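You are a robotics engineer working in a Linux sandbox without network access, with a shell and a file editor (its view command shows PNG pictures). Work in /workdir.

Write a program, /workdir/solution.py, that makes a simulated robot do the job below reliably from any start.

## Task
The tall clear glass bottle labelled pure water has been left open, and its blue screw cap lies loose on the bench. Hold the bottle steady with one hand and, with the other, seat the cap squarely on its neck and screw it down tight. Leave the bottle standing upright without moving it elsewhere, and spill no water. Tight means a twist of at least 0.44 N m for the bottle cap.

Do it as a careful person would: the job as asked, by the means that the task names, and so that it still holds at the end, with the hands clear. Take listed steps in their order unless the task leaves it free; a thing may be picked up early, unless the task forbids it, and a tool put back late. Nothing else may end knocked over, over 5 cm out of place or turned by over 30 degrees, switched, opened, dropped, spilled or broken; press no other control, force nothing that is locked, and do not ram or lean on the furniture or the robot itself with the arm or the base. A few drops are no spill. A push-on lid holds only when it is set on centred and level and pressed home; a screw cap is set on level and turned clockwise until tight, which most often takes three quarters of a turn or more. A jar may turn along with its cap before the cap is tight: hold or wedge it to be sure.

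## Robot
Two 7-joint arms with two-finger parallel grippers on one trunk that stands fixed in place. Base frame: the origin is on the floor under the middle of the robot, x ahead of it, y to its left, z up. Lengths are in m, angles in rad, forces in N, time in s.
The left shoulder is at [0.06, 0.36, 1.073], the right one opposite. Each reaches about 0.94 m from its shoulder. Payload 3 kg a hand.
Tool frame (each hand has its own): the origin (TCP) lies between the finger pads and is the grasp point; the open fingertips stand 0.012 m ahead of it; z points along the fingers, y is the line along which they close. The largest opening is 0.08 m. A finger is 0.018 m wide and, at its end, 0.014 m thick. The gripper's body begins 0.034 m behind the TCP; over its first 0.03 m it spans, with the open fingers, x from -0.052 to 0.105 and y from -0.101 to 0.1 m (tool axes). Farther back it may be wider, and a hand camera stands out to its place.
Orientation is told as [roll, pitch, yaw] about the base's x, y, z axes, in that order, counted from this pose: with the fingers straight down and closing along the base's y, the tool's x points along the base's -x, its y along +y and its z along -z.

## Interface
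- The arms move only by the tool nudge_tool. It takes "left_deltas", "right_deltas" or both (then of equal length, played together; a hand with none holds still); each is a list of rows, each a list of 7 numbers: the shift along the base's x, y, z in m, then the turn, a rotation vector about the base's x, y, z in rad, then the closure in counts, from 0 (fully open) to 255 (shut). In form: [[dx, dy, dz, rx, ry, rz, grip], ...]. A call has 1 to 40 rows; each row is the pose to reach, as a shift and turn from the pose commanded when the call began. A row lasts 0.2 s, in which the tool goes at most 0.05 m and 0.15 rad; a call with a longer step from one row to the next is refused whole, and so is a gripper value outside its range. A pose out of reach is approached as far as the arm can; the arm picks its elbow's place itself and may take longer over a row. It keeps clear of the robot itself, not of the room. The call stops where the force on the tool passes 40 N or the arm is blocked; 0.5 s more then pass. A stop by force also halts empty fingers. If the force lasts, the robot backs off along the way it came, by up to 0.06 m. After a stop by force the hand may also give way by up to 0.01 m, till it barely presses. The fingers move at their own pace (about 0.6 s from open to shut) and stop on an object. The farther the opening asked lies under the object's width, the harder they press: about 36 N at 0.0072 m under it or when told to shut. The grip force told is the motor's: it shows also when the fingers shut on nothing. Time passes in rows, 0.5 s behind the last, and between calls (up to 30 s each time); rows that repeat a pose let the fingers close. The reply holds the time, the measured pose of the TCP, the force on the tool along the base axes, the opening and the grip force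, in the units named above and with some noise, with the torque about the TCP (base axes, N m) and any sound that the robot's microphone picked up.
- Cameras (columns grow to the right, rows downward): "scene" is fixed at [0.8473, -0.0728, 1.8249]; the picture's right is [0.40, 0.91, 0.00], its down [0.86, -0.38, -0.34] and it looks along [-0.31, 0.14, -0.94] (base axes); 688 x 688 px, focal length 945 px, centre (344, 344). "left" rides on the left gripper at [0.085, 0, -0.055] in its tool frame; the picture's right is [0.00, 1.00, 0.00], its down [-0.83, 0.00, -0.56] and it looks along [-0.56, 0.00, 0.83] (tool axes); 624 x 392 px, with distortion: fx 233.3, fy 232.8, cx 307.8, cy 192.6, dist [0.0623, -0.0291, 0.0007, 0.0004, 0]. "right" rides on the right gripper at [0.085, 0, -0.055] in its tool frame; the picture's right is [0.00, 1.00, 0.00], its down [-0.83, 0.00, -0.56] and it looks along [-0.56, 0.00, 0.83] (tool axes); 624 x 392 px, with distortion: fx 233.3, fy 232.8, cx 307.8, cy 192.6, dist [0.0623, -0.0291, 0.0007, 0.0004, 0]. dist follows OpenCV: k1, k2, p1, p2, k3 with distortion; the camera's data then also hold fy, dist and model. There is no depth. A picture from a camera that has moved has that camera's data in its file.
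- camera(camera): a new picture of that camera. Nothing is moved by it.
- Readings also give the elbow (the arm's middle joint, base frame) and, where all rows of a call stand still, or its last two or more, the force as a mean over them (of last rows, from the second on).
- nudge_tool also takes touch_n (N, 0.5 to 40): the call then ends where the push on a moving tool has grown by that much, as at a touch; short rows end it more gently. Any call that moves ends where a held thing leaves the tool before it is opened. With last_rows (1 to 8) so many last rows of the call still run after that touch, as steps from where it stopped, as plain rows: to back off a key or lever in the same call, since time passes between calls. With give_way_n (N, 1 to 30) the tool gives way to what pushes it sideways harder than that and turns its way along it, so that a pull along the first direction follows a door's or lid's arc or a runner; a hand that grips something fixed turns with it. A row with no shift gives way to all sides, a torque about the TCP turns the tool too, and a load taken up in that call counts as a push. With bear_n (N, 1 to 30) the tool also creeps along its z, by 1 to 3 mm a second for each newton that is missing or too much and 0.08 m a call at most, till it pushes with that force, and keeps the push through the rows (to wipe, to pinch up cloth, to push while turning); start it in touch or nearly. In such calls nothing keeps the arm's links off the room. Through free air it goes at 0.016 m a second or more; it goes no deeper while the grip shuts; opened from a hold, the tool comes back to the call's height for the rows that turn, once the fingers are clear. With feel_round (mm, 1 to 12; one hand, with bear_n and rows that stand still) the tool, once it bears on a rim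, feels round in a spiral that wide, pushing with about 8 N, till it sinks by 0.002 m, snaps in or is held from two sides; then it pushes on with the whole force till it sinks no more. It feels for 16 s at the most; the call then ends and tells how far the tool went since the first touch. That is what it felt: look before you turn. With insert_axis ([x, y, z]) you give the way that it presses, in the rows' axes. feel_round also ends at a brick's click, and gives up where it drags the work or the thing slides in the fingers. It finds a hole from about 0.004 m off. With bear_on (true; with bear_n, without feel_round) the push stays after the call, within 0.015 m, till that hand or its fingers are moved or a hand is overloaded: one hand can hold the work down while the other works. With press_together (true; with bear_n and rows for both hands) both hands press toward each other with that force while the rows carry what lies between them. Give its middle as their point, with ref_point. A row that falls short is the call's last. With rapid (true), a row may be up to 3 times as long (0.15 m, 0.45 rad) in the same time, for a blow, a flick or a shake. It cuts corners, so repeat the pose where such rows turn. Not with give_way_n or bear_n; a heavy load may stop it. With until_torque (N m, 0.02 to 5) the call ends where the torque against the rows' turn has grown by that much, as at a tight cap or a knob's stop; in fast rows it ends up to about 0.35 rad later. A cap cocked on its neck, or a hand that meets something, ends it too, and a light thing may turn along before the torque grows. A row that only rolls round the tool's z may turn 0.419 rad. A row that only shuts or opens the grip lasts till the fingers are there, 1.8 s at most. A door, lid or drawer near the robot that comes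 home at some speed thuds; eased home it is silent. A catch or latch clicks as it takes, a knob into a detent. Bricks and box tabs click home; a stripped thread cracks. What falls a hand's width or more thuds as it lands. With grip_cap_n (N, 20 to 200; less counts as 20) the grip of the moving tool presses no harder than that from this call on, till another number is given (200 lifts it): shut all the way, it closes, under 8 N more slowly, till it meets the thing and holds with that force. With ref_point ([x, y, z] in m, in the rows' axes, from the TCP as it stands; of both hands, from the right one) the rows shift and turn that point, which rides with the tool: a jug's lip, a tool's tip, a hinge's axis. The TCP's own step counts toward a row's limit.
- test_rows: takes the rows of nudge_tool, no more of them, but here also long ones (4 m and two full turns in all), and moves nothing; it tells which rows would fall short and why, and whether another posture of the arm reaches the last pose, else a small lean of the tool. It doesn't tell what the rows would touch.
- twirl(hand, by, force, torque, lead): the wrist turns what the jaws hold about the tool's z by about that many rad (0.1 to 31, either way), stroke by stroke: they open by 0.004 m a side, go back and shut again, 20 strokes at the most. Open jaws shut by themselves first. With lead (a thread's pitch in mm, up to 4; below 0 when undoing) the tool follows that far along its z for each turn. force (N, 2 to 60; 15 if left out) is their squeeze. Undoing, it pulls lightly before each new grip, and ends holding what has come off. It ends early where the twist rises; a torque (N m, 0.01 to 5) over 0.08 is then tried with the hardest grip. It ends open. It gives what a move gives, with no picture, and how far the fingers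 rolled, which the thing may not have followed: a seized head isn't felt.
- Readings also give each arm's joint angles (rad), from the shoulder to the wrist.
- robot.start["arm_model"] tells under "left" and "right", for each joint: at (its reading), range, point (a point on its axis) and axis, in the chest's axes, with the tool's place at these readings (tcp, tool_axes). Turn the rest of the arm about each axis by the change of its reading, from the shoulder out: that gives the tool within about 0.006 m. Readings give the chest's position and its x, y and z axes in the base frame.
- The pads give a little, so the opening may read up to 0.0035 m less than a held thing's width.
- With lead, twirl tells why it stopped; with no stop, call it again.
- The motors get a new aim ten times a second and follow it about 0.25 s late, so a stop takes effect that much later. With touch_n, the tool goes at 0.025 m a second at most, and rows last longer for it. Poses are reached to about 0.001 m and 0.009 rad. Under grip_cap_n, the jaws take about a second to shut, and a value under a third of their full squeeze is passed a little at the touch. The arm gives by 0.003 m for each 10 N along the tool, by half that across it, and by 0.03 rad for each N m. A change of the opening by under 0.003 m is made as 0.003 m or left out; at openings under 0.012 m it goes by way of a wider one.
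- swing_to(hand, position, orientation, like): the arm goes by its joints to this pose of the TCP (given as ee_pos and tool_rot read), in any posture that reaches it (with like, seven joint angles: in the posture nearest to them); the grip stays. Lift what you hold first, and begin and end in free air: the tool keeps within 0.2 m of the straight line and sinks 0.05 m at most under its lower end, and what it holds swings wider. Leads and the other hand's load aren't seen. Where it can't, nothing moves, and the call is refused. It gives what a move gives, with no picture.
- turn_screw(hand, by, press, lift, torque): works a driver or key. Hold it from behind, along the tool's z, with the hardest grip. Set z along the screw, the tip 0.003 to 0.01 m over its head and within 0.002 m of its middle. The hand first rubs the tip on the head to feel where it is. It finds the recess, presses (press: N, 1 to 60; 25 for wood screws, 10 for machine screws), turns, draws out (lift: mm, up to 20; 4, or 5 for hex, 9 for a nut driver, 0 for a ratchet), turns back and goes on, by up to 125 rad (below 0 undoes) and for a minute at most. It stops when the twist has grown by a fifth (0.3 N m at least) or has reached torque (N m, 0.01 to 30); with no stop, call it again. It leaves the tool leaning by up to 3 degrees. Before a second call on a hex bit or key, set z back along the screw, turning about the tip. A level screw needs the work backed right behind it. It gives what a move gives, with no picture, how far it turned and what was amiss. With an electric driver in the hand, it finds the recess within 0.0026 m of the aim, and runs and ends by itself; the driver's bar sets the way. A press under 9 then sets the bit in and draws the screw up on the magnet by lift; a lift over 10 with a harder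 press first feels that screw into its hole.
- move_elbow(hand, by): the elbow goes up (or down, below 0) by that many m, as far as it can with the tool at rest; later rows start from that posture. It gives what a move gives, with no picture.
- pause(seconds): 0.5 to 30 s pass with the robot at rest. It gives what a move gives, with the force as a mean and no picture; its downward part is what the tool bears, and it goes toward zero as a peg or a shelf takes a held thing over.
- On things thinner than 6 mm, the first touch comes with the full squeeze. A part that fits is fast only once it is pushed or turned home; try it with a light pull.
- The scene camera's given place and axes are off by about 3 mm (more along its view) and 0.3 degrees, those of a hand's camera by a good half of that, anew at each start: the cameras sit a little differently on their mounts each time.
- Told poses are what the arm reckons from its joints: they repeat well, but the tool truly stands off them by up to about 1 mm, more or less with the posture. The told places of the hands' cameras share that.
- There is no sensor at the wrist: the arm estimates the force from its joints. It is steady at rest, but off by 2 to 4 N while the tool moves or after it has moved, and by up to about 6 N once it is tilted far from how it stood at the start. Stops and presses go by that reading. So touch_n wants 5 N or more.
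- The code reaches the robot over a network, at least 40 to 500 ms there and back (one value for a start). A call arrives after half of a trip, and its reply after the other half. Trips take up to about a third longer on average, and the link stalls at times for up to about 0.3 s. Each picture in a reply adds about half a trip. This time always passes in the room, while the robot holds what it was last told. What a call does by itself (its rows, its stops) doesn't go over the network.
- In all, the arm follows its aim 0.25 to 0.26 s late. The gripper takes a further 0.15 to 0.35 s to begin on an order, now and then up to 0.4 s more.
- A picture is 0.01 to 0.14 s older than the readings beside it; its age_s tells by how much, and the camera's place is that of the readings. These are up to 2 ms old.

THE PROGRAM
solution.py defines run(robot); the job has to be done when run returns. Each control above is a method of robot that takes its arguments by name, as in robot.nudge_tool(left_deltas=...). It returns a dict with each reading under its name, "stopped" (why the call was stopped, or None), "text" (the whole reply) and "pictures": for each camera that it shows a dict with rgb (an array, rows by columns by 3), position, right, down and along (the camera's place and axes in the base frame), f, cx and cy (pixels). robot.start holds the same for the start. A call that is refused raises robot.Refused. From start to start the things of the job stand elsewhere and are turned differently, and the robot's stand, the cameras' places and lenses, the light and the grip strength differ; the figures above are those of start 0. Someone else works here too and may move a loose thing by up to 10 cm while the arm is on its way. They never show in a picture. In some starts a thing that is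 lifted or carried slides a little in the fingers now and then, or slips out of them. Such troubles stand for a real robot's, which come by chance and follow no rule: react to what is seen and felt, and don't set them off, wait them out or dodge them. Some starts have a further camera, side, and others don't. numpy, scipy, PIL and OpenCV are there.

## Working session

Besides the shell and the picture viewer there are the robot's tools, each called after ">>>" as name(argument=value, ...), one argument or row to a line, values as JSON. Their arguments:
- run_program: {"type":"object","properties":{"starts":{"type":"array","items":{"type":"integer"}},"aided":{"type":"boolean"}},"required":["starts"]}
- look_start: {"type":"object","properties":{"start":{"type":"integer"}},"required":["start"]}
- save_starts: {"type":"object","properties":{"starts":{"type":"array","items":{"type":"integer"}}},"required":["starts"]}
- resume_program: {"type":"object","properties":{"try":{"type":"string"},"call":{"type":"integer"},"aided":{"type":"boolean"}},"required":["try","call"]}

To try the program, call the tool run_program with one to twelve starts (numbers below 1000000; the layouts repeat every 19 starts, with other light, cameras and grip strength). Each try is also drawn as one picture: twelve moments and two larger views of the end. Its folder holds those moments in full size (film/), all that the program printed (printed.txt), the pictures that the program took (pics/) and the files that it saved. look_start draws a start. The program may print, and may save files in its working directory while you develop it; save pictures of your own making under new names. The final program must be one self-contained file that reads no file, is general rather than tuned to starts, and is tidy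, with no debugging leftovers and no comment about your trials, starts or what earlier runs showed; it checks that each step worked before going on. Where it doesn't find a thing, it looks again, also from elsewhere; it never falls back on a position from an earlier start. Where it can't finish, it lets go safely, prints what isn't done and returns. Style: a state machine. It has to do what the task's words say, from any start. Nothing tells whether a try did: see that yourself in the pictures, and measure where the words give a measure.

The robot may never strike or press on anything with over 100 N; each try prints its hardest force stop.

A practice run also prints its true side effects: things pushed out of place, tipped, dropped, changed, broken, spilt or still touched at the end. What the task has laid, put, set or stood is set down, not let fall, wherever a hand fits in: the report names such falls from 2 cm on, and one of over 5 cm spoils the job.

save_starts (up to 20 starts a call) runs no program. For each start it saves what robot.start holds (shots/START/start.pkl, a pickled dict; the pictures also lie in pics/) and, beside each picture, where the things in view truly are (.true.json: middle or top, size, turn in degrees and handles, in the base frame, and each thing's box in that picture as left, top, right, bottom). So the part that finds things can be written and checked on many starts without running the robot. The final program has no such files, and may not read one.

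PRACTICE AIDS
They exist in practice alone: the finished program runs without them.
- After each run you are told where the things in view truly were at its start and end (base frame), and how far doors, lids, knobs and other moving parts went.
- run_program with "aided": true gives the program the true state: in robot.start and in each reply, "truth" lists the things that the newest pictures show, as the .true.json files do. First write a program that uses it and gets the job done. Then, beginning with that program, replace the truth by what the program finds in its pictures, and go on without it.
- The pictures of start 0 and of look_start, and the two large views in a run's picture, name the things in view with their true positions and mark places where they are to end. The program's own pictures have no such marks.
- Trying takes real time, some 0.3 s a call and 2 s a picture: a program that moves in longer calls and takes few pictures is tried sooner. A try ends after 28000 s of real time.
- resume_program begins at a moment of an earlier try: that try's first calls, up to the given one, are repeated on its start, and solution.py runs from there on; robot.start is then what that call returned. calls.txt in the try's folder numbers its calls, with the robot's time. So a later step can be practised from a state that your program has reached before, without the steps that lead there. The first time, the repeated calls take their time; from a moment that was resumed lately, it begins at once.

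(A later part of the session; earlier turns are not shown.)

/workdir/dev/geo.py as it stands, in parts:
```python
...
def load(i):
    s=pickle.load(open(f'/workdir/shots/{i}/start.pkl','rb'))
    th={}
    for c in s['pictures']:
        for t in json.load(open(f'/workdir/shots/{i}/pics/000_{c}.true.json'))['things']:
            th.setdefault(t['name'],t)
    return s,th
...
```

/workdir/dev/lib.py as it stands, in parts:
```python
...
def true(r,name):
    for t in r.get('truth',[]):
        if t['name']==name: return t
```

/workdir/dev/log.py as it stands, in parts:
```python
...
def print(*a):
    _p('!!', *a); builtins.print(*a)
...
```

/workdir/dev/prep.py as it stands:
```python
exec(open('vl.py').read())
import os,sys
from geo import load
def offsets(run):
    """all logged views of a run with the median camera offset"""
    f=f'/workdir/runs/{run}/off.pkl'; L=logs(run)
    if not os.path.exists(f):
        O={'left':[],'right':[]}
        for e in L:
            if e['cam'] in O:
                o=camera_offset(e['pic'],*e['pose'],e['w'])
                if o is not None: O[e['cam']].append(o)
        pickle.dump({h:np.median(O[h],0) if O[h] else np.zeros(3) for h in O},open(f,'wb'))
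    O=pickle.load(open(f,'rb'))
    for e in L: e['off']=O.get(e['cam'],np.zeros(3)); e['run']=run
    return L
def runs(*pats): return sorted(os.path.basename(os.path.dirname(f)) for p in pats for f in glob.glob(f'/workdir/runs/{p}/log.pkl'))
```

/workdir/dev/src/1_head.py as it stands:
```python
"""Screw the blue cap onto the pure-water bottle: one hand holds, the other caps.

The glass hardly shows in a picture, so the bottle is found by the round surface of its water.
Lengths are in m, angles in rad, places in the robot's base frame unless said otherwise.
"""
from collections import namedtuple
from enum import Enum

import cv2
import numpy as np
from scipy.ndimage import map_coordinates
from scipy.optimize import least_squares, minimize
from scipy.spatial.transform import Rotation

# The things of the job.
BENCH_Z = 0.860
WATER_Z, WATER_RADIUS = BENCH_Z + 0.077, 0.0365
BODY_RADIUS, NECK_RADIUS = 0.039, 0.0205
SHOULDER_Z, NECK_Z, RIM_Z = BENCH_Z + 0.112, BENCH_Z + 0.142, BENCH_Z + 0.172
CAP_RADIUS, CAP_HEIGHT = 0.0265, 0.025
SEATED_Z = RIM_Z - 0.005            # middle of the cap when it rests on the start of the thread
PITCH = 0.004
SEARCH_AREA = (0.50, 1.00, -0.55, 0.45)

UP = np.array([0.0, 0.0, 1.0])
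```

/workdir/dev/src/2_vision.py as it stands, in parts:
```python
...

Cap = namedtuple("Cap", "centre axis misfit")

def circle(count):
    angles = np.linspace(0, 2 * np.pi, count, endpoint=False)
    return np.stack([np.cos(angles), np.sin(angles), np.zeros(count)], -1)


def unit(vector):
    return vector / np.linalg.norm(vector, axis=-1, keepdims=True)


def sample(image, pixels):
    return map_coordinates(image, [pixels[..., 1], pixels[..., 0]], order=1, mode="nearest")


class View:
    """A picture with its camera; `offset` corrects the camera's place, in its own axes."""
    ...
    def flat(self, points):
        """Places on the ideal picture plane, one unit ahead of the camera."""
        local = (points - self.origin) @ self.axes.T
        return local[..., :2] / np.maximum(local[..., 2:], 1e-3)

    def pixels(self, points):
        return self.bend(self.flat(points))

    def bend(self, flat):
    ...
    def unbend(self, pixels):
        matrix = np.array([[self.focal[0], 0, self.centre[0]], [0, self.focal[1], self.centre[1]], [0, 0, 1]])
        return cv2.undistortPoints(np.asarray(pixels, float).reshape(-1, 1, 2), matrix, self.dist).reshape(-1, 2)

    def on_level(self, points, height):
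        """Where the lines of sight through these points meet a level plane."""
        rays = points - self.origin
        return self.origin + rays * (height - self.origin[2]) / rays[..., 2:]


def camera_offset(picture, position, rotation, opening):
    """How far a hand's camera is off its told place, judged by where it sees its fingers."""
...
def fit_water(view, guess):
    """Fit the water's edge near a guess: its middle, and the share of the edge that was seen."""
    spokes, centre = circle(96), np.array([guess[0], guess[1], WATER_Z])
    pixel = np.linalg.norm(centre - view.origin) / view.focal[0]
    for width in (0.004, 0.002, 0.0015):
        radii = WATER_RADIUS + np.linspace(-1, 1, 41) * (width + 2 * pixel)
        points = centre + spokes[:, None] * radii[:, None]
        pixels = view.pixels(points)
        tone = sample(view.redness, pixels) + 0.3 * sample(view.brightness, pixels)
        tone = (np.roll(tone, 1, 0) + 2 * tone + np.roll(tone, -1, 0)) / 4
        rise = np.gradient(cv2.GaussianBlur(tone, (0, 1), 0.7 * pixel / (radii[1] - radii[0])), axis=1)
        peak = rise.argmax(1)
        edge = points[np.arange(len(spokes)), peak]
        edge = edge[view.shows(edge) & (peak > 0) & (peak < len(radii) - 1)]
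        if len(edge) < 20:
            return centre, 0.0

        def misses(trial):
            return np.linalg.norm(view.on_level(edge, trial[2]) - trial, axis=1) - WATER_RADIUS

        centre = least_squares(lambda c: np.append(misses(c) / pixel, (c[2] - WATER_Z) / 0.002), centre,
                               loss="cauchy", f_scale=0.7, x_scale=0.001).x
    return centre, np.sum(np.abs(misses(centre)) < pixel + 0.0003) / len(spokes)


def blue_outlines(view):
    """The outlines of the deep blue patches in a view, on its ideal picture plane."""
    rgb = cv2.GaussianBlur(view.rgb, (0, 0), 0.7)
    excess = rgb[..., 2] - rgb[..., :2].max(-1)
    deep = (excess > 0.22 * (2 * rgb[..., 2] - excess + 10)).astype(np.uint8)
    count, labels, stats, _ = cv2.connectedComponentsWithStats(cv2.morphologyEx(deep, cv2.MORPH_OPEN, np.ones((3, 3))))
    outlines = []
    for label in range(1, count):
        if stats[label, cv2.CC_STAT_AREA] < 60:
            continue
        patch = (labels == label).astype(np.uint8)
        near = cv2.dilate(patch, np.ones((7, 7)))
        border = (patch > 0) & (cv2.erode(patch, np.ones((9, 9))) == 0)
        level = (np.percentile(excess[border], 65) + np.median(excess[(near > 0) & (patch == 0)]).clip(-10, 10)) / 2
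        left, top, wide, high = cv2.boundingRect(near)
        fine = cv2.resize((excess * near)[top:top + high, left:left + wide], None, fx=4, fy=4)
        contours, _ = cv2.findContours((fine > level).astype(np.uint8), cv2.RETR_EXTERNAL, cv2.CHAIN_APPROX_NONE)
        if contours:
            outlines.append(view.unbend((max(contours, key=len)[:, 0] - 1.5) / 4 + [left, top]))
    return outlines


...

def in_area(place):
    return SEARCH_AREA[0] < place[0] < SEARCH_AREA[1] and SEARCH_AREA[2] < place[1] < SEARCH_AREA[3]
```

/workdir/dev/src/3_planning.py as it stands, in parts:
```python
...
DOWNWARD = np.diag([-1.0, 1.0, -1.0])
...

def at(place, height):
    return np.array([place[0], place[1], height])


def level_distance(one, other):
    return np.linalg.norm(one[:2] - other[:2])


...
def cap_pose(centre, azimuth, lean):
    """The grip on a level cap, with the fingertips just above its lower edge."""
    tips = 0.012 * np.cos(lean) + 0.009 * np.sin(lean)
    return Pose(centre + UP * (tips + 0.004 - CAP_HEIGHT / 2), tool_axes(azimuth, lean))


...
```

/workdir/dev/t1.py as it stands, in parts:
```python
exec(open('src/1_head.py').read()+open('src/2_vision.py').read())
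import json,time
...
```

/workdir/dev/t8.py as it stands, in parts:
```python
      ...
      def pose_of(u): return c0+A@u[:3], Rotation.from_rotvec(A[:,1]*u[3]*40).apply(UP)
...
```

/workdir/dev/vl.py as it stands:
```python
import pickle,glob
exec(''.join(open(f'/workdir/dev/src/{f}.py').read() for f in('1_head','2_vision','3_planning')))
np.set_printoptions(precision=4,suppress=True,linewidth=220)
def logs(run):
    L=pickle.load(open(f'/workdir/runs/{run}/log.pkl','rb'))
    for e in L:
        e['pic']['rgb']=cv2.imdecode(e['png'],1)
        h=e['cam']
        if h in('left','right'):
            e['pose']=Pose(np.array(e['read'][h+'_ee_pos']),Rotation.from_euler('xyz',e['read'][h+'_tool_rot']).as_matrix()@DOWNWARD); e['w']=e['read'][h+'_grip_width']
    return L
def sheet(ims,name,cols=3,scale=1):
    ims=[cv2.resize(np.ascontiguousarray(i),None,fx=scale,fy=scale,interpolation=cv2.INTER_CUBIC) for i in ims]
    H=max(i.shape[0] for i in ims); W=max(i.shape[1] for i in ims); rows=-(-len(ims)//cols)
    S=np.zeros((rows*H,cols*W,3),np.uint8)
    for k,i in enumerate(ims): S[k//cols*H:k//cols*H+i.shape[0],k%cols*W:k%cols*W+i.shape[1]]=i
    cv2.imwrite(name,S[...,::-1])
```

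View /workdir/dev/a.png

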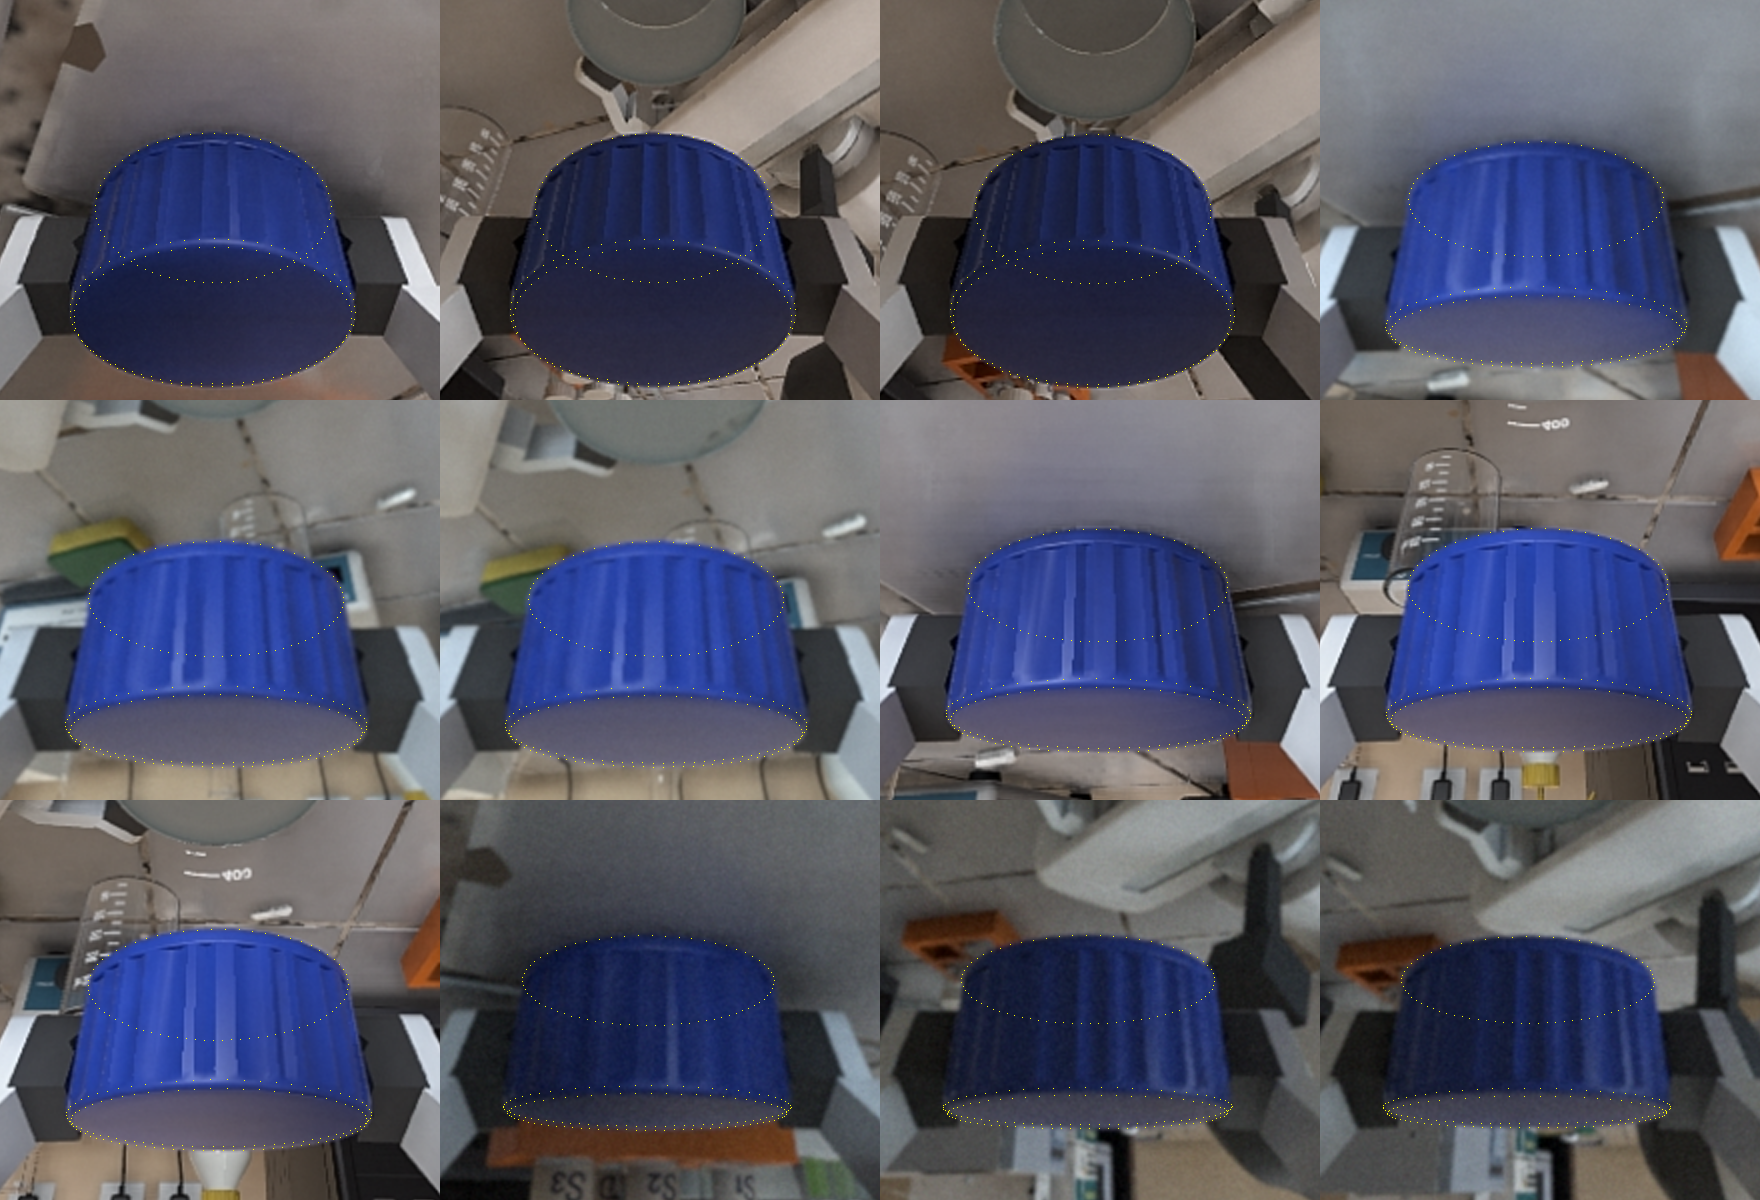

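```bash
cd /workdir/dev; cat geo.py | head -40; python - <<'EOF'
import re
p='src/2_vision.py'; s=open(p).read()
a=s.index('def blue_outlines'); b=s.index('def in_area')
s=s[:a]+'''def blue_patches(view):
    """The lines of sight to the middles of the deep blue patches in a view."""
    rgb = cv2.GaussianBlur(view.rgb, (0, 0), 0.7)
    excess = rgb[..., 2] - rgb[..., :2].max(-1)
    deep = (excess > 0.22 * (2 * rgb[..., 2] - excess + 10)).astype(np.uint8)
    _, _, stats, middles = cv2.connectedComponentsWithStats(cv2.morphologyEx(deep, cv2.MORPH_OPEN, np.ones((3, 3))))
    return [np.append(view.unbend(middle), 1) @ view.axes
            for middle, area in zip(middles[1:], stats[1:, cv2.CC_STAT_AREA]) if area > 60]


def cap_rims(centre, axis):
    """Points on the round edges of a cap."""
    side = unit(np.cross(axis, [0.31, 0.83, 0.46]))
    ring = circle(72)[:, :2] @ [side, np.cross(axis, side)]
    return centre + np.concatenate([radius * ring + height * axis for radius, height in CAP_PROFILE])


def blue_edge(view, points, width):
    """Where the blue ends, within `width` pixels of the points' outline: places and outward normals."""
    hull = cv2.convexHull(view.flat(points).astype(np.float32))[:, 0].astype(float)
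    hull = np.vstack([hull, hull[:1]])
    run = np.append(0, np.cumsum(np.linalg.norm(np.diff(hull, axis=0), axis=1)))
    stations = np.linspace(0, run[-1], SPOKES, endpoint=False)
    outline = np.stack([np.interp(stations, run, hull[:, i]) for i in (0, 1)], -1)
    normals = unit((np.roll(outline, -1, 0) - np.roll(outline, 1, 0))[:, ::-1] * [1, -1])
    steps = np.arange(-width, width, 0.25) / view.focal[0]
    tone = sample(view.blueness, view.bend(outline[:, None] + normals[:, None] * steps[:, None]))
    drop = -np.gradient(cv2.GaussianBlur(tone, (0, 3), 2, sigmaY=0.8), 0.25, axis=1)
    peak = drop.argmax(1)
    clear = (peak > 0) & (peak < len(steps) - 1) & (drop.max(1) > 1.5)
    return (outline + normals * steps[peak, None])[clear], normals[clear]


def fit_cap(view, pose_of, count):
    """Fit a cap's outline. `pose_of` turns `count` unknowns, at first zero, into its middle and axis."""
    unknowns = np.zeros(count)
    radius = CAP_RADIUS * view.focal[0] / np.linalg.norm(pose_of(unknowns)[0] - view.origin)
    for width in (3 + 0.3 * radius, 3 + 0.1 * radius, 3):
        edge, normals = blue_edge(view, cap_rims(*pose_of(unknowns)), width)
        if len(edge) < SPOKES / 4:
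            return Cap(*pose_of(unknowns), 0.0)

        def misses(trial):
            extent = (view.flat(cap_rims(*pose_of(trial))) @ normals.T).max(0)
            return (extent - (edge * normals).sum(1)) * view.focal[0]

        unknowns = least_squares(misses, unknowns, loss="cauchy", f_scale=width / 5, x_scale=0.001).x
    return Cap(*pose_of(unknowns), np.sum(np.abs(misses(unknowns)) < 0.8 + 0.01 * radius) / SPOKES)


def caps_at(view, height):
    """The level caps that a view shows with their middles at this height, the clearest first."""
    places = [view.on_level(view.origin + ray, height) for ray in blue_patches(view) if ray[2] < -0.1]
    caps = [fit_cap(view, lambda shift: (place + [*shift, 0], UP), 2) for place in places if in_area(place)]
    return sorted(caps, key=lambda cap: -cap.seen)


def cap_near(view, centre, axis, hinge):
    """Fit a cap that may have shifted a little, and tilted about `hinge`."""
    return fit_cap(view, lambda u: (centre + u[:3], Rotation.from_rotvec(hinge * u[3] / CAP_RADIUS).apply(axis)), 4)


'''+s[b:]
s=s.replace('Cap = namedtuple("Cap", "centre axis misfit")','SPOKES = 96                         # places at which an outline is sought\n\nCap = namedtuple("Cap", "centre axis seen")     # seen: the share of its outline that fits')
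s=s.replace('circle(96)','circle(SPOKES)').replace('len(edge) < 20:','len(edge) < SPOKES / 5:').replace('edge = points[np.arange(len(spokes)), peak]','edge = points[np.arange(SPOKES), peak]').replace('/ len(spokes)','/ SPOKES')
open(p,'w').write(s)
p='src/1_head.py'; s=open(p).read()
s=s.replace('CAP_RADIUS, CAP_HEIGHT = 0.0265, 0.025\n','CAP_RADIUS, CAP_HEIGHT = 0.0265, 0.025\nCAP_PROFILE = ((0.0269, -0.0115), (0.0265, 0.0122), (0.0256, 0.0131))    # radius and height of its edges\n')
open(p,'w').write(s)
EOF
cat > t9.py <<'EOF'
exec(open('prep.py').read())
import json,time
from multiprocessing import Pool
def one(i):
    S=pickle.load(open(f'/workdir/shots/{i}/start.pkl','rb')); out=[]
    T={}
    for f in glob.glob(f'/workdir/shots/{i}/pics/*.true.json'):
        d=json.load(open(f)); d=d if isinstance(d,list) else d.get('things',d)
        for t in d: T[t['name']]=t
    tc=np.array(T['bottle cap']['centre']) if 'bottle cap' in T else np.zeros(3)
    for n,p in S['pictures'].items():
        off=None
        if n in('left','right'):
            off=camera_offset(p,np.array(S[n+'_ee_pos']),Rotation.from_euler('xyz',S[n+'_tool_rot']).as_matrix()@DOWNWARD,S[n+'_grip_width'])
        v=View(p,np.zeros(3) if off is None else off)
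        for c in caps_at(v,BENCH_Z+0.0125): out.append((i,n,level_distance(c.centre,tc),c.seen,0))
        for c in caps_at(v,SEATED_Z): out.append((i,n,level_distance(c.centre,tc),c.seen,1))
    return out
with Pool(4) as P: R=sum(P.map(one,range(79)),[])
for n in('scene','left','right','side'):
    g=[r for r in R if r[1]==n and r[2]<0.025 and r[4]==0]; b=[r for r in R if r[1]==n and r[2]>=0.025 and r[4]==0]; h=[r for r in R if r[1]==n and r[4]==1]
    print(n,len(g),'seen',np.sort([r[3] for r in g])[:12].round(2),'err',np.percentile([r[2]*1e3 for r in g],[50,90,100]).round(1) if g else None,'false',len(b),np.sort([r[3] for r in b])[-5:].round(2),'neck',np.sort([r[3] for r in h])[-5:].round(2))
print('best per start',np.sort([max([r[3] for r in R if r[0]==i and r[4]==0 and r[2]<0.025],default=0) for i in range(79)])[:10])
EOF
nproc; time python t9.py
```

```text
import pickle, json, numpy as np, cv2
from scipy.ndimage import map_coordinates
def project(p,P):
    d=np.asarray(P,float)-p['position']
    z=d@p['along']; x=d@p['right']/z; y=d@p['down']/z
    if 'dist' in p:
        k1,k2,p1,p2,k3=p['dist']; r2=x*x+y*y; g=1+r2*(k1+r2*(k2+r2*k3))
        x,y=x*g+2*p1*x*y+p2*(r2+2*x*x), y*g+p1*(r2+2*y*y)+2*p2*x*y
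    return np.stack([p['cx']+p['f']*x,p['cy']+p.get('fy',p['f'])*y],-1)
def load(i):
    s=pickle.load(open(f'/workdir/shots/{i}/start.pkl','rb'))
    th={}
    for c in s['pictures']:
        for t in json.load(open(f'/workdir/shots/{i}/pics/000_{c}.true.json'))['things']:
            th.setdefault(t['name'],t)
    return s,th
def ortho(p,x0,x1,y0,y1,z,res):
    X,Y=np.meshgrid(np.arange(x0,x1,res),np.arange(y0,y1,res),indexing='ij')
    uv=project(p,np.stack([X,Y,np.full_like(X,z)],-1)).astype(np.float32)
    return cv2.remap(p['rgb'],uv[...,0]-0.5,uv[...,1]-0.5,cv2.INTER_CUBIC)
2
scene 54 seen [0.68 0.79 0.79 0.81 0.84 0.85 0.85 0.86 0.86 0.88 0.88 0.89] err [ 4.   7.4 12.2] false 26 [0.94 0.95 1.   1.   1.  ] neck [0.39 0.4  0.44 0.45 0.49]
left 54 seen [0.95 0.98 0.98 0.98 0.98 0.99 1.   1.   1.   1.   1.   1.  ] err [1.3 2.4 3.5] false 25 [1. 1. 1. 1. 1.] neck [0.26 0.27 0.27 0.28 0.32]
right 54 seen [0.91 0.92 0.93 0.94 0.95 0.97 0.97 0.98 0.98 0.99 0.99 0.99] err [2.1 4.1 6. ] false 29 [1. 1. 1. 1. 1.] neck [0.3  0.3  0.3  0.31 0.33]
side 1 seen [0.73] err [4.5 4.5 4.5] false 1 [0.18] neck [0. 0.]
best per start [0. 0. 0. 0. 0. 0. 0. 0. 0. 0.]
real	0m19.215s
user	0m37.087s
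sys	0m0.535s
```

```bash
cd /workdir/dev; python - <<'EOF'
from geo import load
import collections
C=collections.Counter()
for i in range(79):
    try: s,th=load(i)
    except Exception as e: print(i,e); continue
    C.update(th.keys())
    if 'bottle cap' not in th: print(i,end=' ')
print(C)
EOF
ls ../shots | wc -l; ls ../shots/70 ../shots/70/pics
```

```text
4 9 12 17 21 23 27 28 29 34 39 42 45 46 51 55 56 57 61 66 74 75 76 77 78 Counter({'pure water bottle': 79, 'bottle cap': 54, 'vial cap': 24, 'measuring cylinder': 17, 'sample vial': 15, 'syringe plunger': 8, 'vial rack': 7, 'sponge': 7, 'spare computer power button': 5, 'stir bar': 4, 'glass syringe': 4, 'medium beaker': 2})
79
../shots/70:
pics
start.pkl

../shots/70/pics:
000_left.json
000_left.png
000_left.true.json
000_right.json
000_right.png
000_right.true.json
000_scene.json
000_scene.png
000_scene.true.json
```

```bash
cd /workdir/dev; python - <<'EOF'
from geo import load
for i in (4,9,12,17):
    s,th=load(i); print(i,{k:(v.get('centre'),v.get('size')) for k,v in th.items()})
EOF
cat ../shots/4/pics/000_scene.true.json | head -c 1500; grep -n "truth" ../runs/012_start4/log.txt | head; cat t2.py
```

```text
4 {'pure water bottle': ([0.8, -0.008, 0.946], [0.078, 0.078, 0.172]), 'measuring cylinder': ([0.99, -0.39, 0.985], [0.066, 0.057, 0.25])}
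9 {'pure water bottle': ([0.723, -0.128, 0.946], [0.078, 0.078, 0.172])}
12 {'pure water bottle': ([0.774, -0.151, 0.946], [0.078, 0.078, 0.172])}
17 {'pure water bottle': ([0.749, -0.123, 0.946], [0.078, 0.078, 0.172]), 'measuring cylinder': ([0.99, -0.44, 0.985], [0.066, 0.057, 0.25]), 'sponge': ([0.975, -0.25, 0.873], None)}
{"time_s": 0.0, "things": [{"name": "pure water bottle", "centre": [0.8, -0.008, 0.946], "size": [0.078, 0.078, 0.172], "yaw": 46.0, "tilt": 0, "foot_top_z": [0.86, 1.032], "box": [286, 443, 347, 515]}, {"name": "measuring cylinder", "centre": [0.99, -0.39, 0.985], "size": [0.066, 0.057, 0.25], "yaw": -90.0, "tilt": 0, "foot_top_z": [0.86, 1.11]}]}1:truth {'pure water bottle': [0.8,-0.008,0.946]}
exec(''.join(open(f'src/{f}.py').read() for f in('1_head','2_vision','3_planning')))
import time
from geo import load
np.set_printoptions(precision=3,suppress=True,linewidth=200)
caps={4:(.79,.1),9:(.79,.05),12:(.79,.1),17:(.74,.05)}
for i in range(19):
    s,th=load(i); b=np.array(th['pure water bottle']['centre']); c=th.get('bottle cap',{}).get('centre') or (*caps[i],0)
    c=at(c,0.8725); arms=[Arm(h,s) for h in('left','right')]
    t=time.time(); p=best_plan(arms,b,c); t=time.time()-t
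    if p is None: print(i,b,c,None); continue
    d=np.degrees
    print(i,b[:2],c[:2],'capper',p.capper.name,'cost %.2f hold az %.0f str %.3f'%(p.cost,d(p.hold_azimuth),p.holder.stretch(hold_pose(b,p.hold_azimuth))),'first' if p.hold_first else 'later','pick %.0f'%d(p.pick_azimuth),d(np.array(p.first_stroke)).round(),d(np.array(p.next_stroke)).round(),'%.2fs'%t)
```

```bash
cd /workdir/dev; cat > t10.py <<'EOF'
exec(open('prep.py').read())
import collections
R=collections.defaultdict(list)
for run in runs('010*','011*','012*'):
    k=0
    for e in offsets(run):
      if 'bottle cap' not in e['truth']: continue
      t=e['truth']['bottle cap']; v=View(e['pic'],e['off']); tc=np.array(t['centre'])
      if e['cam'] not in('left','right'): continue
      p,A=e['pose']
      if abs(e['w']-0.052)<0.004:
        c0=p-UP*cap_pose(np.zeros(3),0,np.arccos(-A[2,2])).position[2]
        H=np.array([np.cross(A[:,1],UP),A[:,1],UP])
        for name,d,ang in(('hand',[0,0,0],0),('hand+5x',[5,0,0],0),('hand-5x',[-5,0,0],0),('hand+5z',[0,0,5],0),('hand-5z',[0,0,-5],0),('hand+10deg',[3,0,3],10),('hand-10deg',[-3,0,3],-10),('hand+8',[8,0,-6],15)):
            c=cap_near(v,c0+np.array(d)@H/1000,Rotation.from_rotvec(A[:,1]*np.radians(ang)).apply(UP),A[:,1])
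            R[name].append([*(H@(c.centre-tc)*1e3),np.degrees(c.axis@H[0]),c.seen])
      elif tc[2]<0.88 and e['state']=='do_pick':
        H=np.array([np.cross(A[:,1],UP),A[:,1],UP]); C=caps_at(v,0.8725)
        key='bench%d'%k; k+=1
        R[key].append([*(H@(C[0].centre-tc)*1e3),0,C[0].seen])
      elif e['state']=='do_verify':
        C=caps_at(v,1.023); hold=abs(A[2,2])<0.3
        c=cap_near(v,at(e['truth']['pure water bottle']['centre'],1.027),UP,A[:,1])
        R['verify hold' if hold else 'verify cap'].append([*((c.centre-tc)*1e3),np.degrees(np.arccos(c.axis[2])),c.seen])
for k,v in R.items():
    v=np.array(v); print(k.ljust(12),len(v),'mean',v.mean(0).round(2),'std',v.std(0).round(2),'absmax',np.abs(v).max(0).round(1),'minseen',v[:,4].min().round(2))
print(np.array(R['verify hold']).round(1),np.array(R['verify cap']).round(1))
EOF
python t10.py
```

```text
bench0       11 mean [-0.25  0.28  0.5   0.    0.92] std [0.59 0.94 0.   0.   0.17] absmax [1.1 2.2 0.5 0.  1. ] minseen 0.56
bench1       9 mean [-0.05  0.08  0.5   0.    1.  ] std [0.4  0.57 0.   0.   0.01] absmax [0.7 1.3 0.5 0.  1. ] minseen 0.97
bench2       9 mean [-0.06 -0.07  0.5   0.    0.91] std [0.75 0.61 0.   0.   0.13] absmax [1.6 1.2 0.5 0.  1. ] minseen 0.65
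hand         23 mean [-0.19  0.17 -0.85  2.87  0.88] std [0.71 0.54 1.62 4.01 0.18] absmax [ 1.6  1.4  4.1 10.3  1. ] minseen 0.54
hand+5x      23 mean [-0.11  0.17 -0.89  2.85  0.89] std [0.8  0.55 1.68 4.06 0.17] absmax [ 1.8  1.4  4.2 10.4  1. ] minseen 0.59
hand-5x      23 mean [-0.15  0.17 -0.86  2.86  0.89] std [0.78 0.54 1.63 4.03 0.18] absmax [ 2.   1.4  4.1 10.3  1. ] minseen 0.54
hand+5z      23 mean [-0.51  0.15  0.24  0.46  0.98] std [0.34 0.54 0.76 0.66 0.03] absmax [1.  1.4 1.6 2.2 1. ] minseen 0.92
hand-5z      23 mean [ 0.5   0.09 -2.77  6.66  0.75] std [1.09 0.68 3.02 6.02 0.23] absmax [ 2.7  1.7  7.7 15.5  1. ] minseen 0.41
hand+10deg   23 mean [-0.73  0.18 -0.88  8.82  0.83] std [ 1.67  0.53  2.17 11.18  0.2 ] absmax [ 4.8  1.3  7.8 34.5  1. ] minseen 0.53
hand-10deg   23 mean [-0.51  0.15  0.24  0.44  0.98] std [0.35 0.54 0.76 0.66 0.03] absmax [1.1 1.4 1.6 2.2 1. ] minseen 0.92
hand+8       23 mean [ 0.32  0.18 -2.64  6.65  0.72] std [0.87 0.54 2.87 5.94 0.26] absmax [ 1.6  1.3  7.2 15.3  1. ] minseen 0.38
verify hold  7 mean [ 0.2   2.37 -1.54  1.18  0.96] std [4.08 6.51 2.06 2.5  0.07] absmax [10.1 18.3  6.3  7.3  1. ] minseen 0.79
verify cap   7 mean [-0.48  0.3   0.38  0.6   0.99] std [0.52 1.02 0.4  0.79 0.03] absmax [1.4 2.2 0.9 2.3 1. ] minseen 0.92
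[[-1.6 -0.4 -0.1  0.3  1. ]
 [-2.2 -0.3 -0.9  0.1  1. ]
 [-1.3 -0.8 -0.5  0.1  1. ]
 [-1.1 -0.1  0.1  0.1  0.9]
 [-1.5 -0.8 -0.9  0.1  1. ]
 [10.1 18.3 -6.3  7.3  0.8]
 [-1.   0.9 -2.2  0.2  1. ]] [[-0.2 -0.7  0.1  2.3  1. ]
 [-0.1  1.   0.9  0.1  1. ]
 [-1.4 -0.  -0.3  0.   0.9]
 [ 0.4 -1.1  0.2  0.1  1. ]
 [-0.5  0.5  0.7  0.1  1. ]
 [-0.7  0.3  0.3  0.3  1. ]
 [-0.8  2.2  0.8  1.1  1. ]]
```

```bash
cd /workdir/dev; cat > t11.py <<'EOF'
exec(open('prep.py').read())
ims=[]
for run in runs('012*'):
    for e in offsets(run):
      if e['cam'] in('left','right') and abs(e['w']-0.052)<0.004:
        v=View(e['pic'],e['off']); b=v.blueness[150:350,200:420]
        ims.append(cv2.applyColorMap(np.clip((b+30)*1.6,0,255).astype(np.uint8),cv2.COLORMAP_TURBO)[...,::-1])
        print(run,v.blueness[215:350:6,308].round())
sheet(ims,'a.png',5,1.5)
EOF
python t11.py
```

```text
012_start13 [ 16.  19.  58.  66.  67.  69.  68.  70.  67.  66.  65.  64.  65.  63.  63.   9. -13. -13. -18. -20.  -5.  -4.  -4.]
012_start13 [ 10.  22.  87.  90.  88.  88.  87.  85.  85.  83.  83.  82.  81.  78.  70.   2. -32. -32. -30. -32. -32. -31. -32.]
012_start13 [  9.  18.  80.  81.  83.  81.  78.  76.  75.  75.  75.  73.  71.  72.  62.   6. -15. -29. -29. -29. -30. -30. -29.]
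012_start15 [  9.  61.  61.  59.  59.  59.  61.  62.  62.  61.  62.  63.  65.  59.  17.  15.  18.  20. -47. -52. -54. -19.  -7.]
012_start2 [ 20.  64.  69.  71.  73.  74.  75.  76.  80.  78.  56.  46.  39.  37.  34.  32.  29.  30.  30.  29.  34.  25. -24.]
012_start2 [-5. 48. 47. 46. 47. 47. 47. 47. 47. 54. 40. 33. 30. 27. 26. 25. 26. 23. 22. 22. 22. 21. -6.]
012_start2 [-6. 48. 36. 37. 37. 36. 36. 36. 37. 47. 38. 33. 29. 27. 25. 24. 25. 23. 21. 20. 21. 20. -8.]
012_start28 [ 19.  60.  89.  94.  97.  99. 100. 102. 102. 103. 104. 105. 106. 105.  61.  37.  34.  32.  28.  26.   3.  -0.  -2.]
012_start28 [ -2.  84. 112. 114. 114. 113. 112. 110. 108. 107. 105. 105. 105. 100.  42.  24.  20.  18.  17.  16. -21. -29. -22.]
012_start28 [ -9.  79. 113. 115. 113. 112. 111. 109. 107. 105. 104. 103. 102.  99.  44.  26.  23.  19.  17.  17. -17. -23. -26.]
012_start4 [ 63.  85.  86.  88.  90.  90.  90.  91.  93.  93.  95.  96.  95.  75.  34.  27.  22.  20.  19.  -8.  -8. -10. -23.]
012_start4 [ 88. 114. 117. 115. 113. 108. 103. 100.  96.  93.  90.  89.  86.  65.  21.  17.  12.  12.  13.  -7. -86. -77. -45.]
012_start4 [ 84. 113. 117. 114. 111. 109. 106. 103.  99.  96.  94.  91.  87.  75.  20.  17.  12.  12.  12.  -2.  -2.  -3. -82.]
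012_start6 [ 17.  54.  53.  51.  52.  53.  54.  55.  56.  54.  55.  56.  59.  57.  17.  15.  19. -34. -40. -26.  -3.  -1.  -3.]
012_start6 [ 1. 48. 37. 37. 36. 38. 36. 37. 35. 36. 36. 36. 39. 47. 16. 17. 20.  2.  8.  8.  4. 12. -1.]
012_start6 [ 1. 47. 35. 35. 35. 35. 34. 34. 34. 34. 32. 32. 34. 47. 19. 16. 21.  4.  5.  8.  8.  5. 12.]
```

View /workdir/dev/a.png

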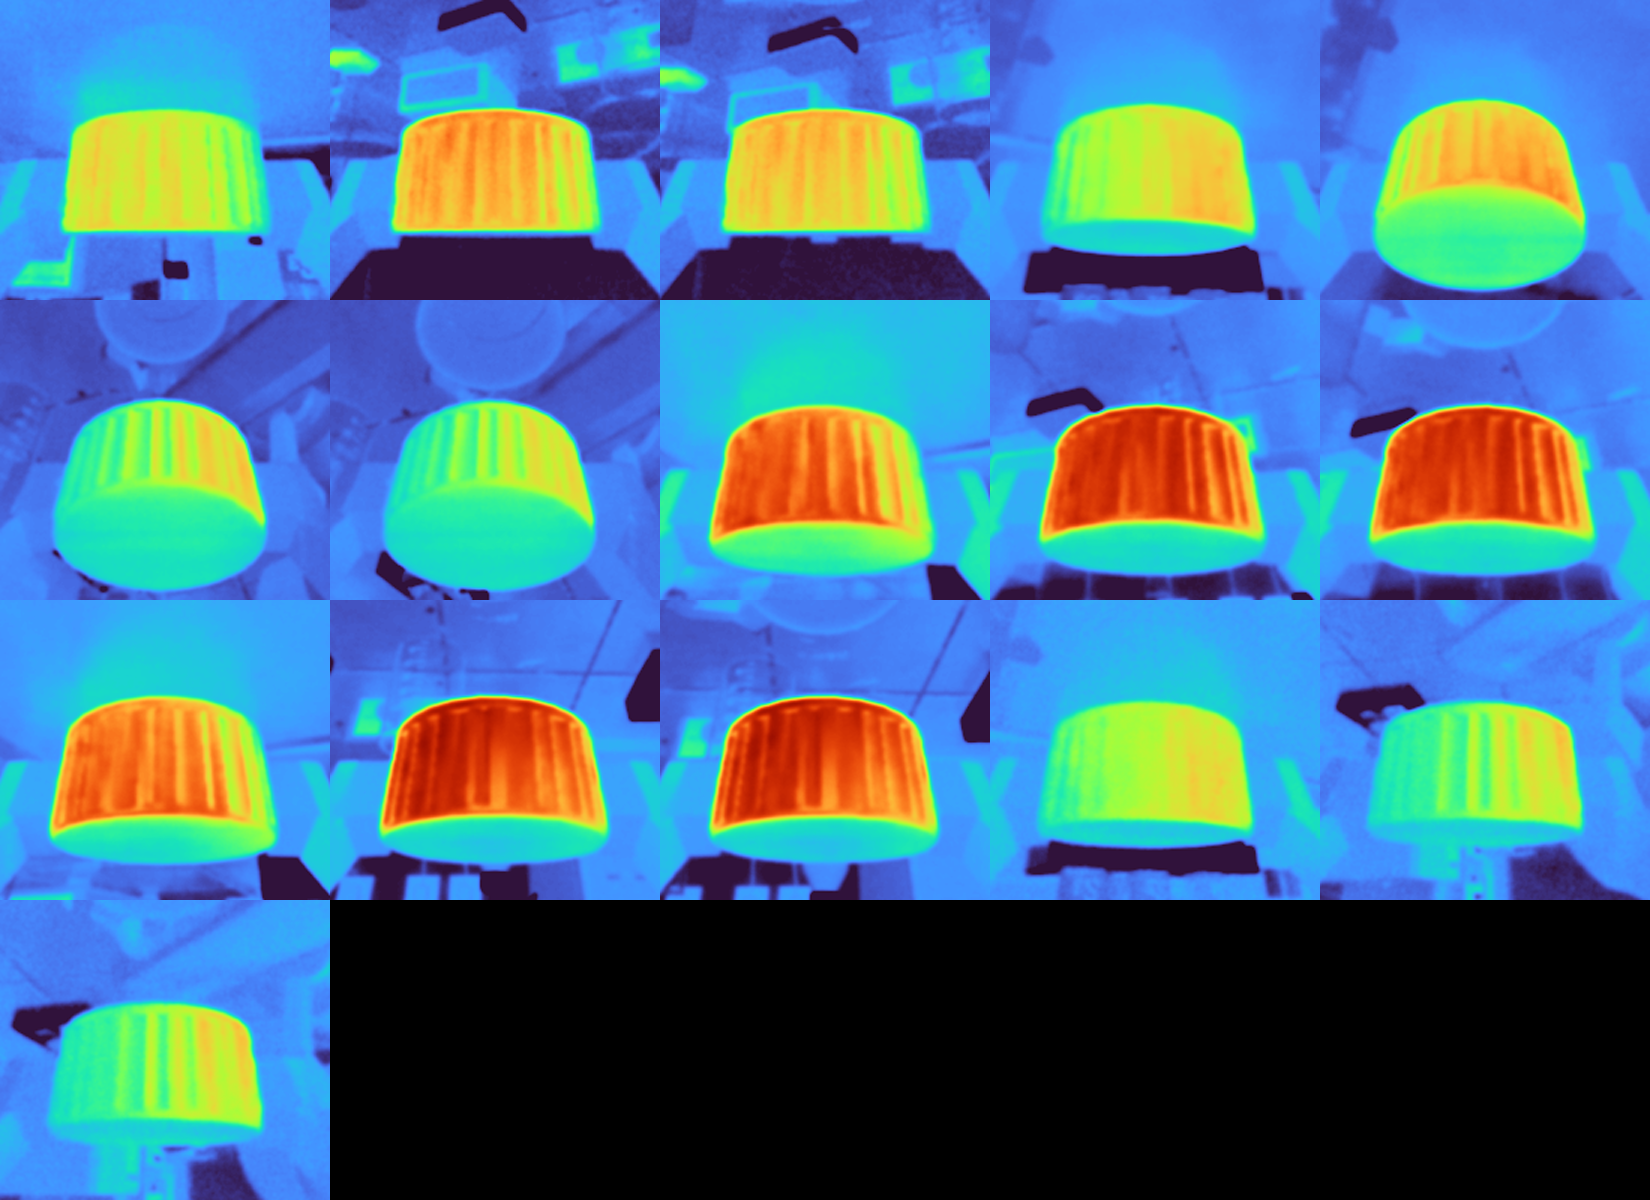

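```bash
cd /workdir/dev; python - <<'EOF'
p='src/2_vision.py'; s=open(p).read()
a=s.index('def fit_cap'); b=s.index('def in_area')
s=s[:a]+'''def fit_cap(view, pose_of, unknowns):
    """Fit a cap's outline, from a first guess at the unknowns. `pose_of` turns them into its middle and axis."""
    for width in (8, 5, 3):
        edge, normals = blue_edge(view, cap_rims(*pose_of(unknowns)), width)
        if len(edge) < SPOKES / 4:
            return Cap(*pose_of(unknowns), 0.0)

        def misses(trial):
            extent = (view.flat(cap_rims(*pose_of(trial))) @ normals.T).max(0)
            return (extent - (edge * normals).sum(1)) * view.focal[0]

        unknowns = least_squares(misses, unknowns, loss="cauchy", f_scale=width / 5, x_scale=0.001, max_nfev=20).x
    return Cap(*pose_of(unknowns), np.sum(np.abs(misses(unknowns)) < 1) / SPOKES)


def clearest(caps, least=0.65):
    return max((cap for cap in caps if cap.seen > least), key=lambda cap: cap.seen, default=None)


def caps_at(view, height):
    """Each blue patch of a view, taken for a level cap with its middle at this height."""
    places = [view.on_level(view.origin + ray, height) for ray in blue_patches(view) if ray[2] < -0.1]
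    return [fit_cap(view, lambda xy: (at(xy, height), UP), (place + beyond * unit(place - view.origin))[:2])
            for place in places if in_area(place) for beyond in (0, 0.007)]


def cap_near(view, centre, axis, hinge):
    """The cap that may have shifted a little from here and tilted about `hinge`, or None."""
    def pose_of(unknowns):
        return centre + unknowns[:3], Rotation.from_rotvec(hinge * unknowns[3] / CAP_RADIUS).apply(axis)

    return clearest([fit_cap(view, pose_of, np.array([0, 0, rise, tilt]))
                     for rise in (0, -0.005, 0.005) for tilt in (0, -0.005, 0.005)], 0.75)


'''+s[b:]
s=s.replace('''def sample(image''','''def at(place, height):
    return np.array([place[0], place[1], height])


def sample(image''')
open(p,'w').write(s)
p='src/3_planning.py'; s=open(p).read()
s=s.replace('''def at(place, height):
    return np.array([place[0], place[1], height])


''','')
open(p,'w').write(s)
s=open('t10.py').read()
s=s.replace("C=caps_at(v,0.8725)","C=[clearest(caps_at(v,0.8725),0)]").replace("R[name].append([*(H@(c.centre-tc)*1e3),np.degrees(c.axis@H[0]),c.seen])","R[name].append([*(H@(c.centre-tc)*1e3),np.degrees(c.axis@H[0]),c.seen] if c else [0,0,0,0,0])").replace("np.degrees(np.arccos(c.axis[2])),c.seen])","np.degrees(np.arccos(c.axis[2])),c.seen] if c else [0]*5)")
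open('t10.py','w').write(s)
EOF
time python t10.py; sed -i 's/for c in caps_at(v,BENCH_Z+0.0125):/for c in caps_at(v,BENCH_Z+0.0125)[0::1]:/' t9.py
```

```text
bench0       11 mean [-0.25  0.27  0.5   0.    0.93] std [0.6  0.94 0.   0.   0.16] absmax [1.1 2.2 0.5 0.  1. ] minseen 0.57
bench1       9 mean [-0.05  0.08  0.5   0.    0.99] std [0.4  0.57 0.   0.   0.01] absmax [0.7 1.4 0.5 0.  1. ] minseen 0.96
bench2       9 mean [-0.05  0.    0.5   0.    0.81] std [0.74 0.66 0.   0.   0.2 ] absmax [1.5 1.2 0.5 0.  1. ] minseen 0.49
hand         23 mean [-0.44  0.16  0.2   0.41  0.97] std [0.35 0.54 0.76 0.7  0.04] absmax [1.1 1.4 1.8 2.3 1. ] minseen 0.88
hand+5x      23 mean [-0.47  0.15  0.27  0.46  0.97] std [0.33 0.54 0.79 0.78 0.04] absmax [1.1 1.4 1.7 2.3 1. ] minseen 0.84
hand-5x      23 mean [-0.38  0.15  0.15  0.23  0.98] std [0.4  0.54 0.75 0.84 0.03] absmax [1.  1.3 1.7 2.2 1. ] minseen 0.88
hand+5z      23 mean [-0.45  0.15  0.21  0.56  0.97] std [0.35 0.54 0.82 0.92 0.04] absmax [1.1 1.4 1.8 3.3 1. ] minseen 0.88
hand-5z      23 mean [-0.33  0.15  0.08  0.35  0.97] std [0.36 0.54 0.81 0.88 0.04] absmax [1.  1.3 1.7 2.9 1. ] minseen 0.83
hand+10deg   23 mean [-0.45  0.16  0.25  0.8   0.97] std [0.34 0.54 0.78 0.87 0.04] absmax [1.1 1.4 1.6 2.7 1. ] minseen 0.86
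hand-10deg   23 mean [-0.44  0.16  0.22  0.47  0.97] std [0.33 0.54 0.76 0.7  0.03] absmax [1.1 1.4 1.7 2.3 1. ] minseen 0.89
hand+8       23 mean [-0.41  0.16  0.22  0.64  0.93] std [0.36 0.54 0.77 0.71 0.2 ] absmax [1.  1.3 1.6 2.2 1. ] minseen 0.0
verify hold  7 mean [-1.36 -0.48 -0.65  0.38  0.98] std [0.38 0.75 0.73 0.33 0.02] absmax [2.2 1.9 2.2 0.9 1. ] minseen 0.93
verify cap   7 mean [-0.47  0.3   0.37  0.62  0.99] std [0.54 1.02 0.4  0.76 0.03] absmax [1.4 2.2 0.9 2.3 1. ] minseen 0.92
[[-1.6 -0.5 -0.1  0.3  1. ]
 [-2.2 -0.3 -0.9  0.1  1. ]
 [-1.2 -0.7 -0.2  0.9  1. ]
 [-1.2 -0.1  0.1  0.2  0.9]
 [-1.5 -0.8 -0.9  0.1  1. ]
 [-1.  -1.9 -0.3  0.9  1. ]
 [-1.   0.8 -2.2  0.2  1. ]] [[-0.2 -0.8  0.1  2.3  1. ]
 [-0.1  1.   0.9  0.1  1. ]
 [-1.4 -0.  -0.3  0.1  0.9]
 [ 0.4 -1.1  0.2  0.4  1. ]
 [-0.5  0.5  0.7  0.1  1. ]
 [-0.7  0.3  0.3  0.3  1. ]
 [-0.8  2.2  0.8  1.1  1. ]]
real	0m56.693s
user	0m56.778s
sys	0m0.120s
```

```bash
cd /workdir/dev; cat > t12.py <<'EOF'
exec(open('prep.py').read())
ims=[]
for run in runs('010*','011*','012*'):
    k=0
    for e in offsets(run):
      if e['cam'] in('left','right') and e['state']=='do_pick' and e['w']>0.06:
        k+=1
        if k>1: continue
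        v=View(e['pic'],e['off']); c=clearest(caps_at(v,0.8725),0); print(run,c.seen,c.centre-e['pose'].position,np.degrees(np.arccos(-e['pose'].axes[2,2])).round())
        im=e['pic']['rgb'].copy()
        for q in v.pixels(cap_rims(c.centre,c.axis))[::3]: cv2.circle(im,tuple((q+0.5).astype(int)),0,(255,255,0),-1)
        ims.append(im)
sheet(ims,'a.png',4,0.7)
EOF
python t12.py
```

```text
010_start0 1.0 [-0.0001 -0.0008 -0.2144] 5.0
010_start1 1.0 [ 0.0017  0.0003 -0.214 ] 10.0
010_start3 1.0 [ 0.001   0.0005 -0.2151] 21.0
011_start13 0.6145833333333334 [-0.0036 -0.0006 -0.215 ] 28.0
011_start6 0.5729166666666666 [-0.001   0.0017 -0.2143] 28.0
012_start13 1.0 [ 0.1022 -0.0385 -0.2148] 28.0
012_start15 1.0 [ 0.0736  0.0366 -0.2143] 20.0
012_start2 1.0 [ 0.0077  0.0063 -0.2144] 3.0
012_start28 1.0 [ 0.0575 -0.021  -0.2139] 15.0
012_start4 1.0 [ 0.0631 -0.0236 -0.2144] 18.0
012_start6 1.0 [ 0.0793  0.0414 -0.2141] 23.0
```

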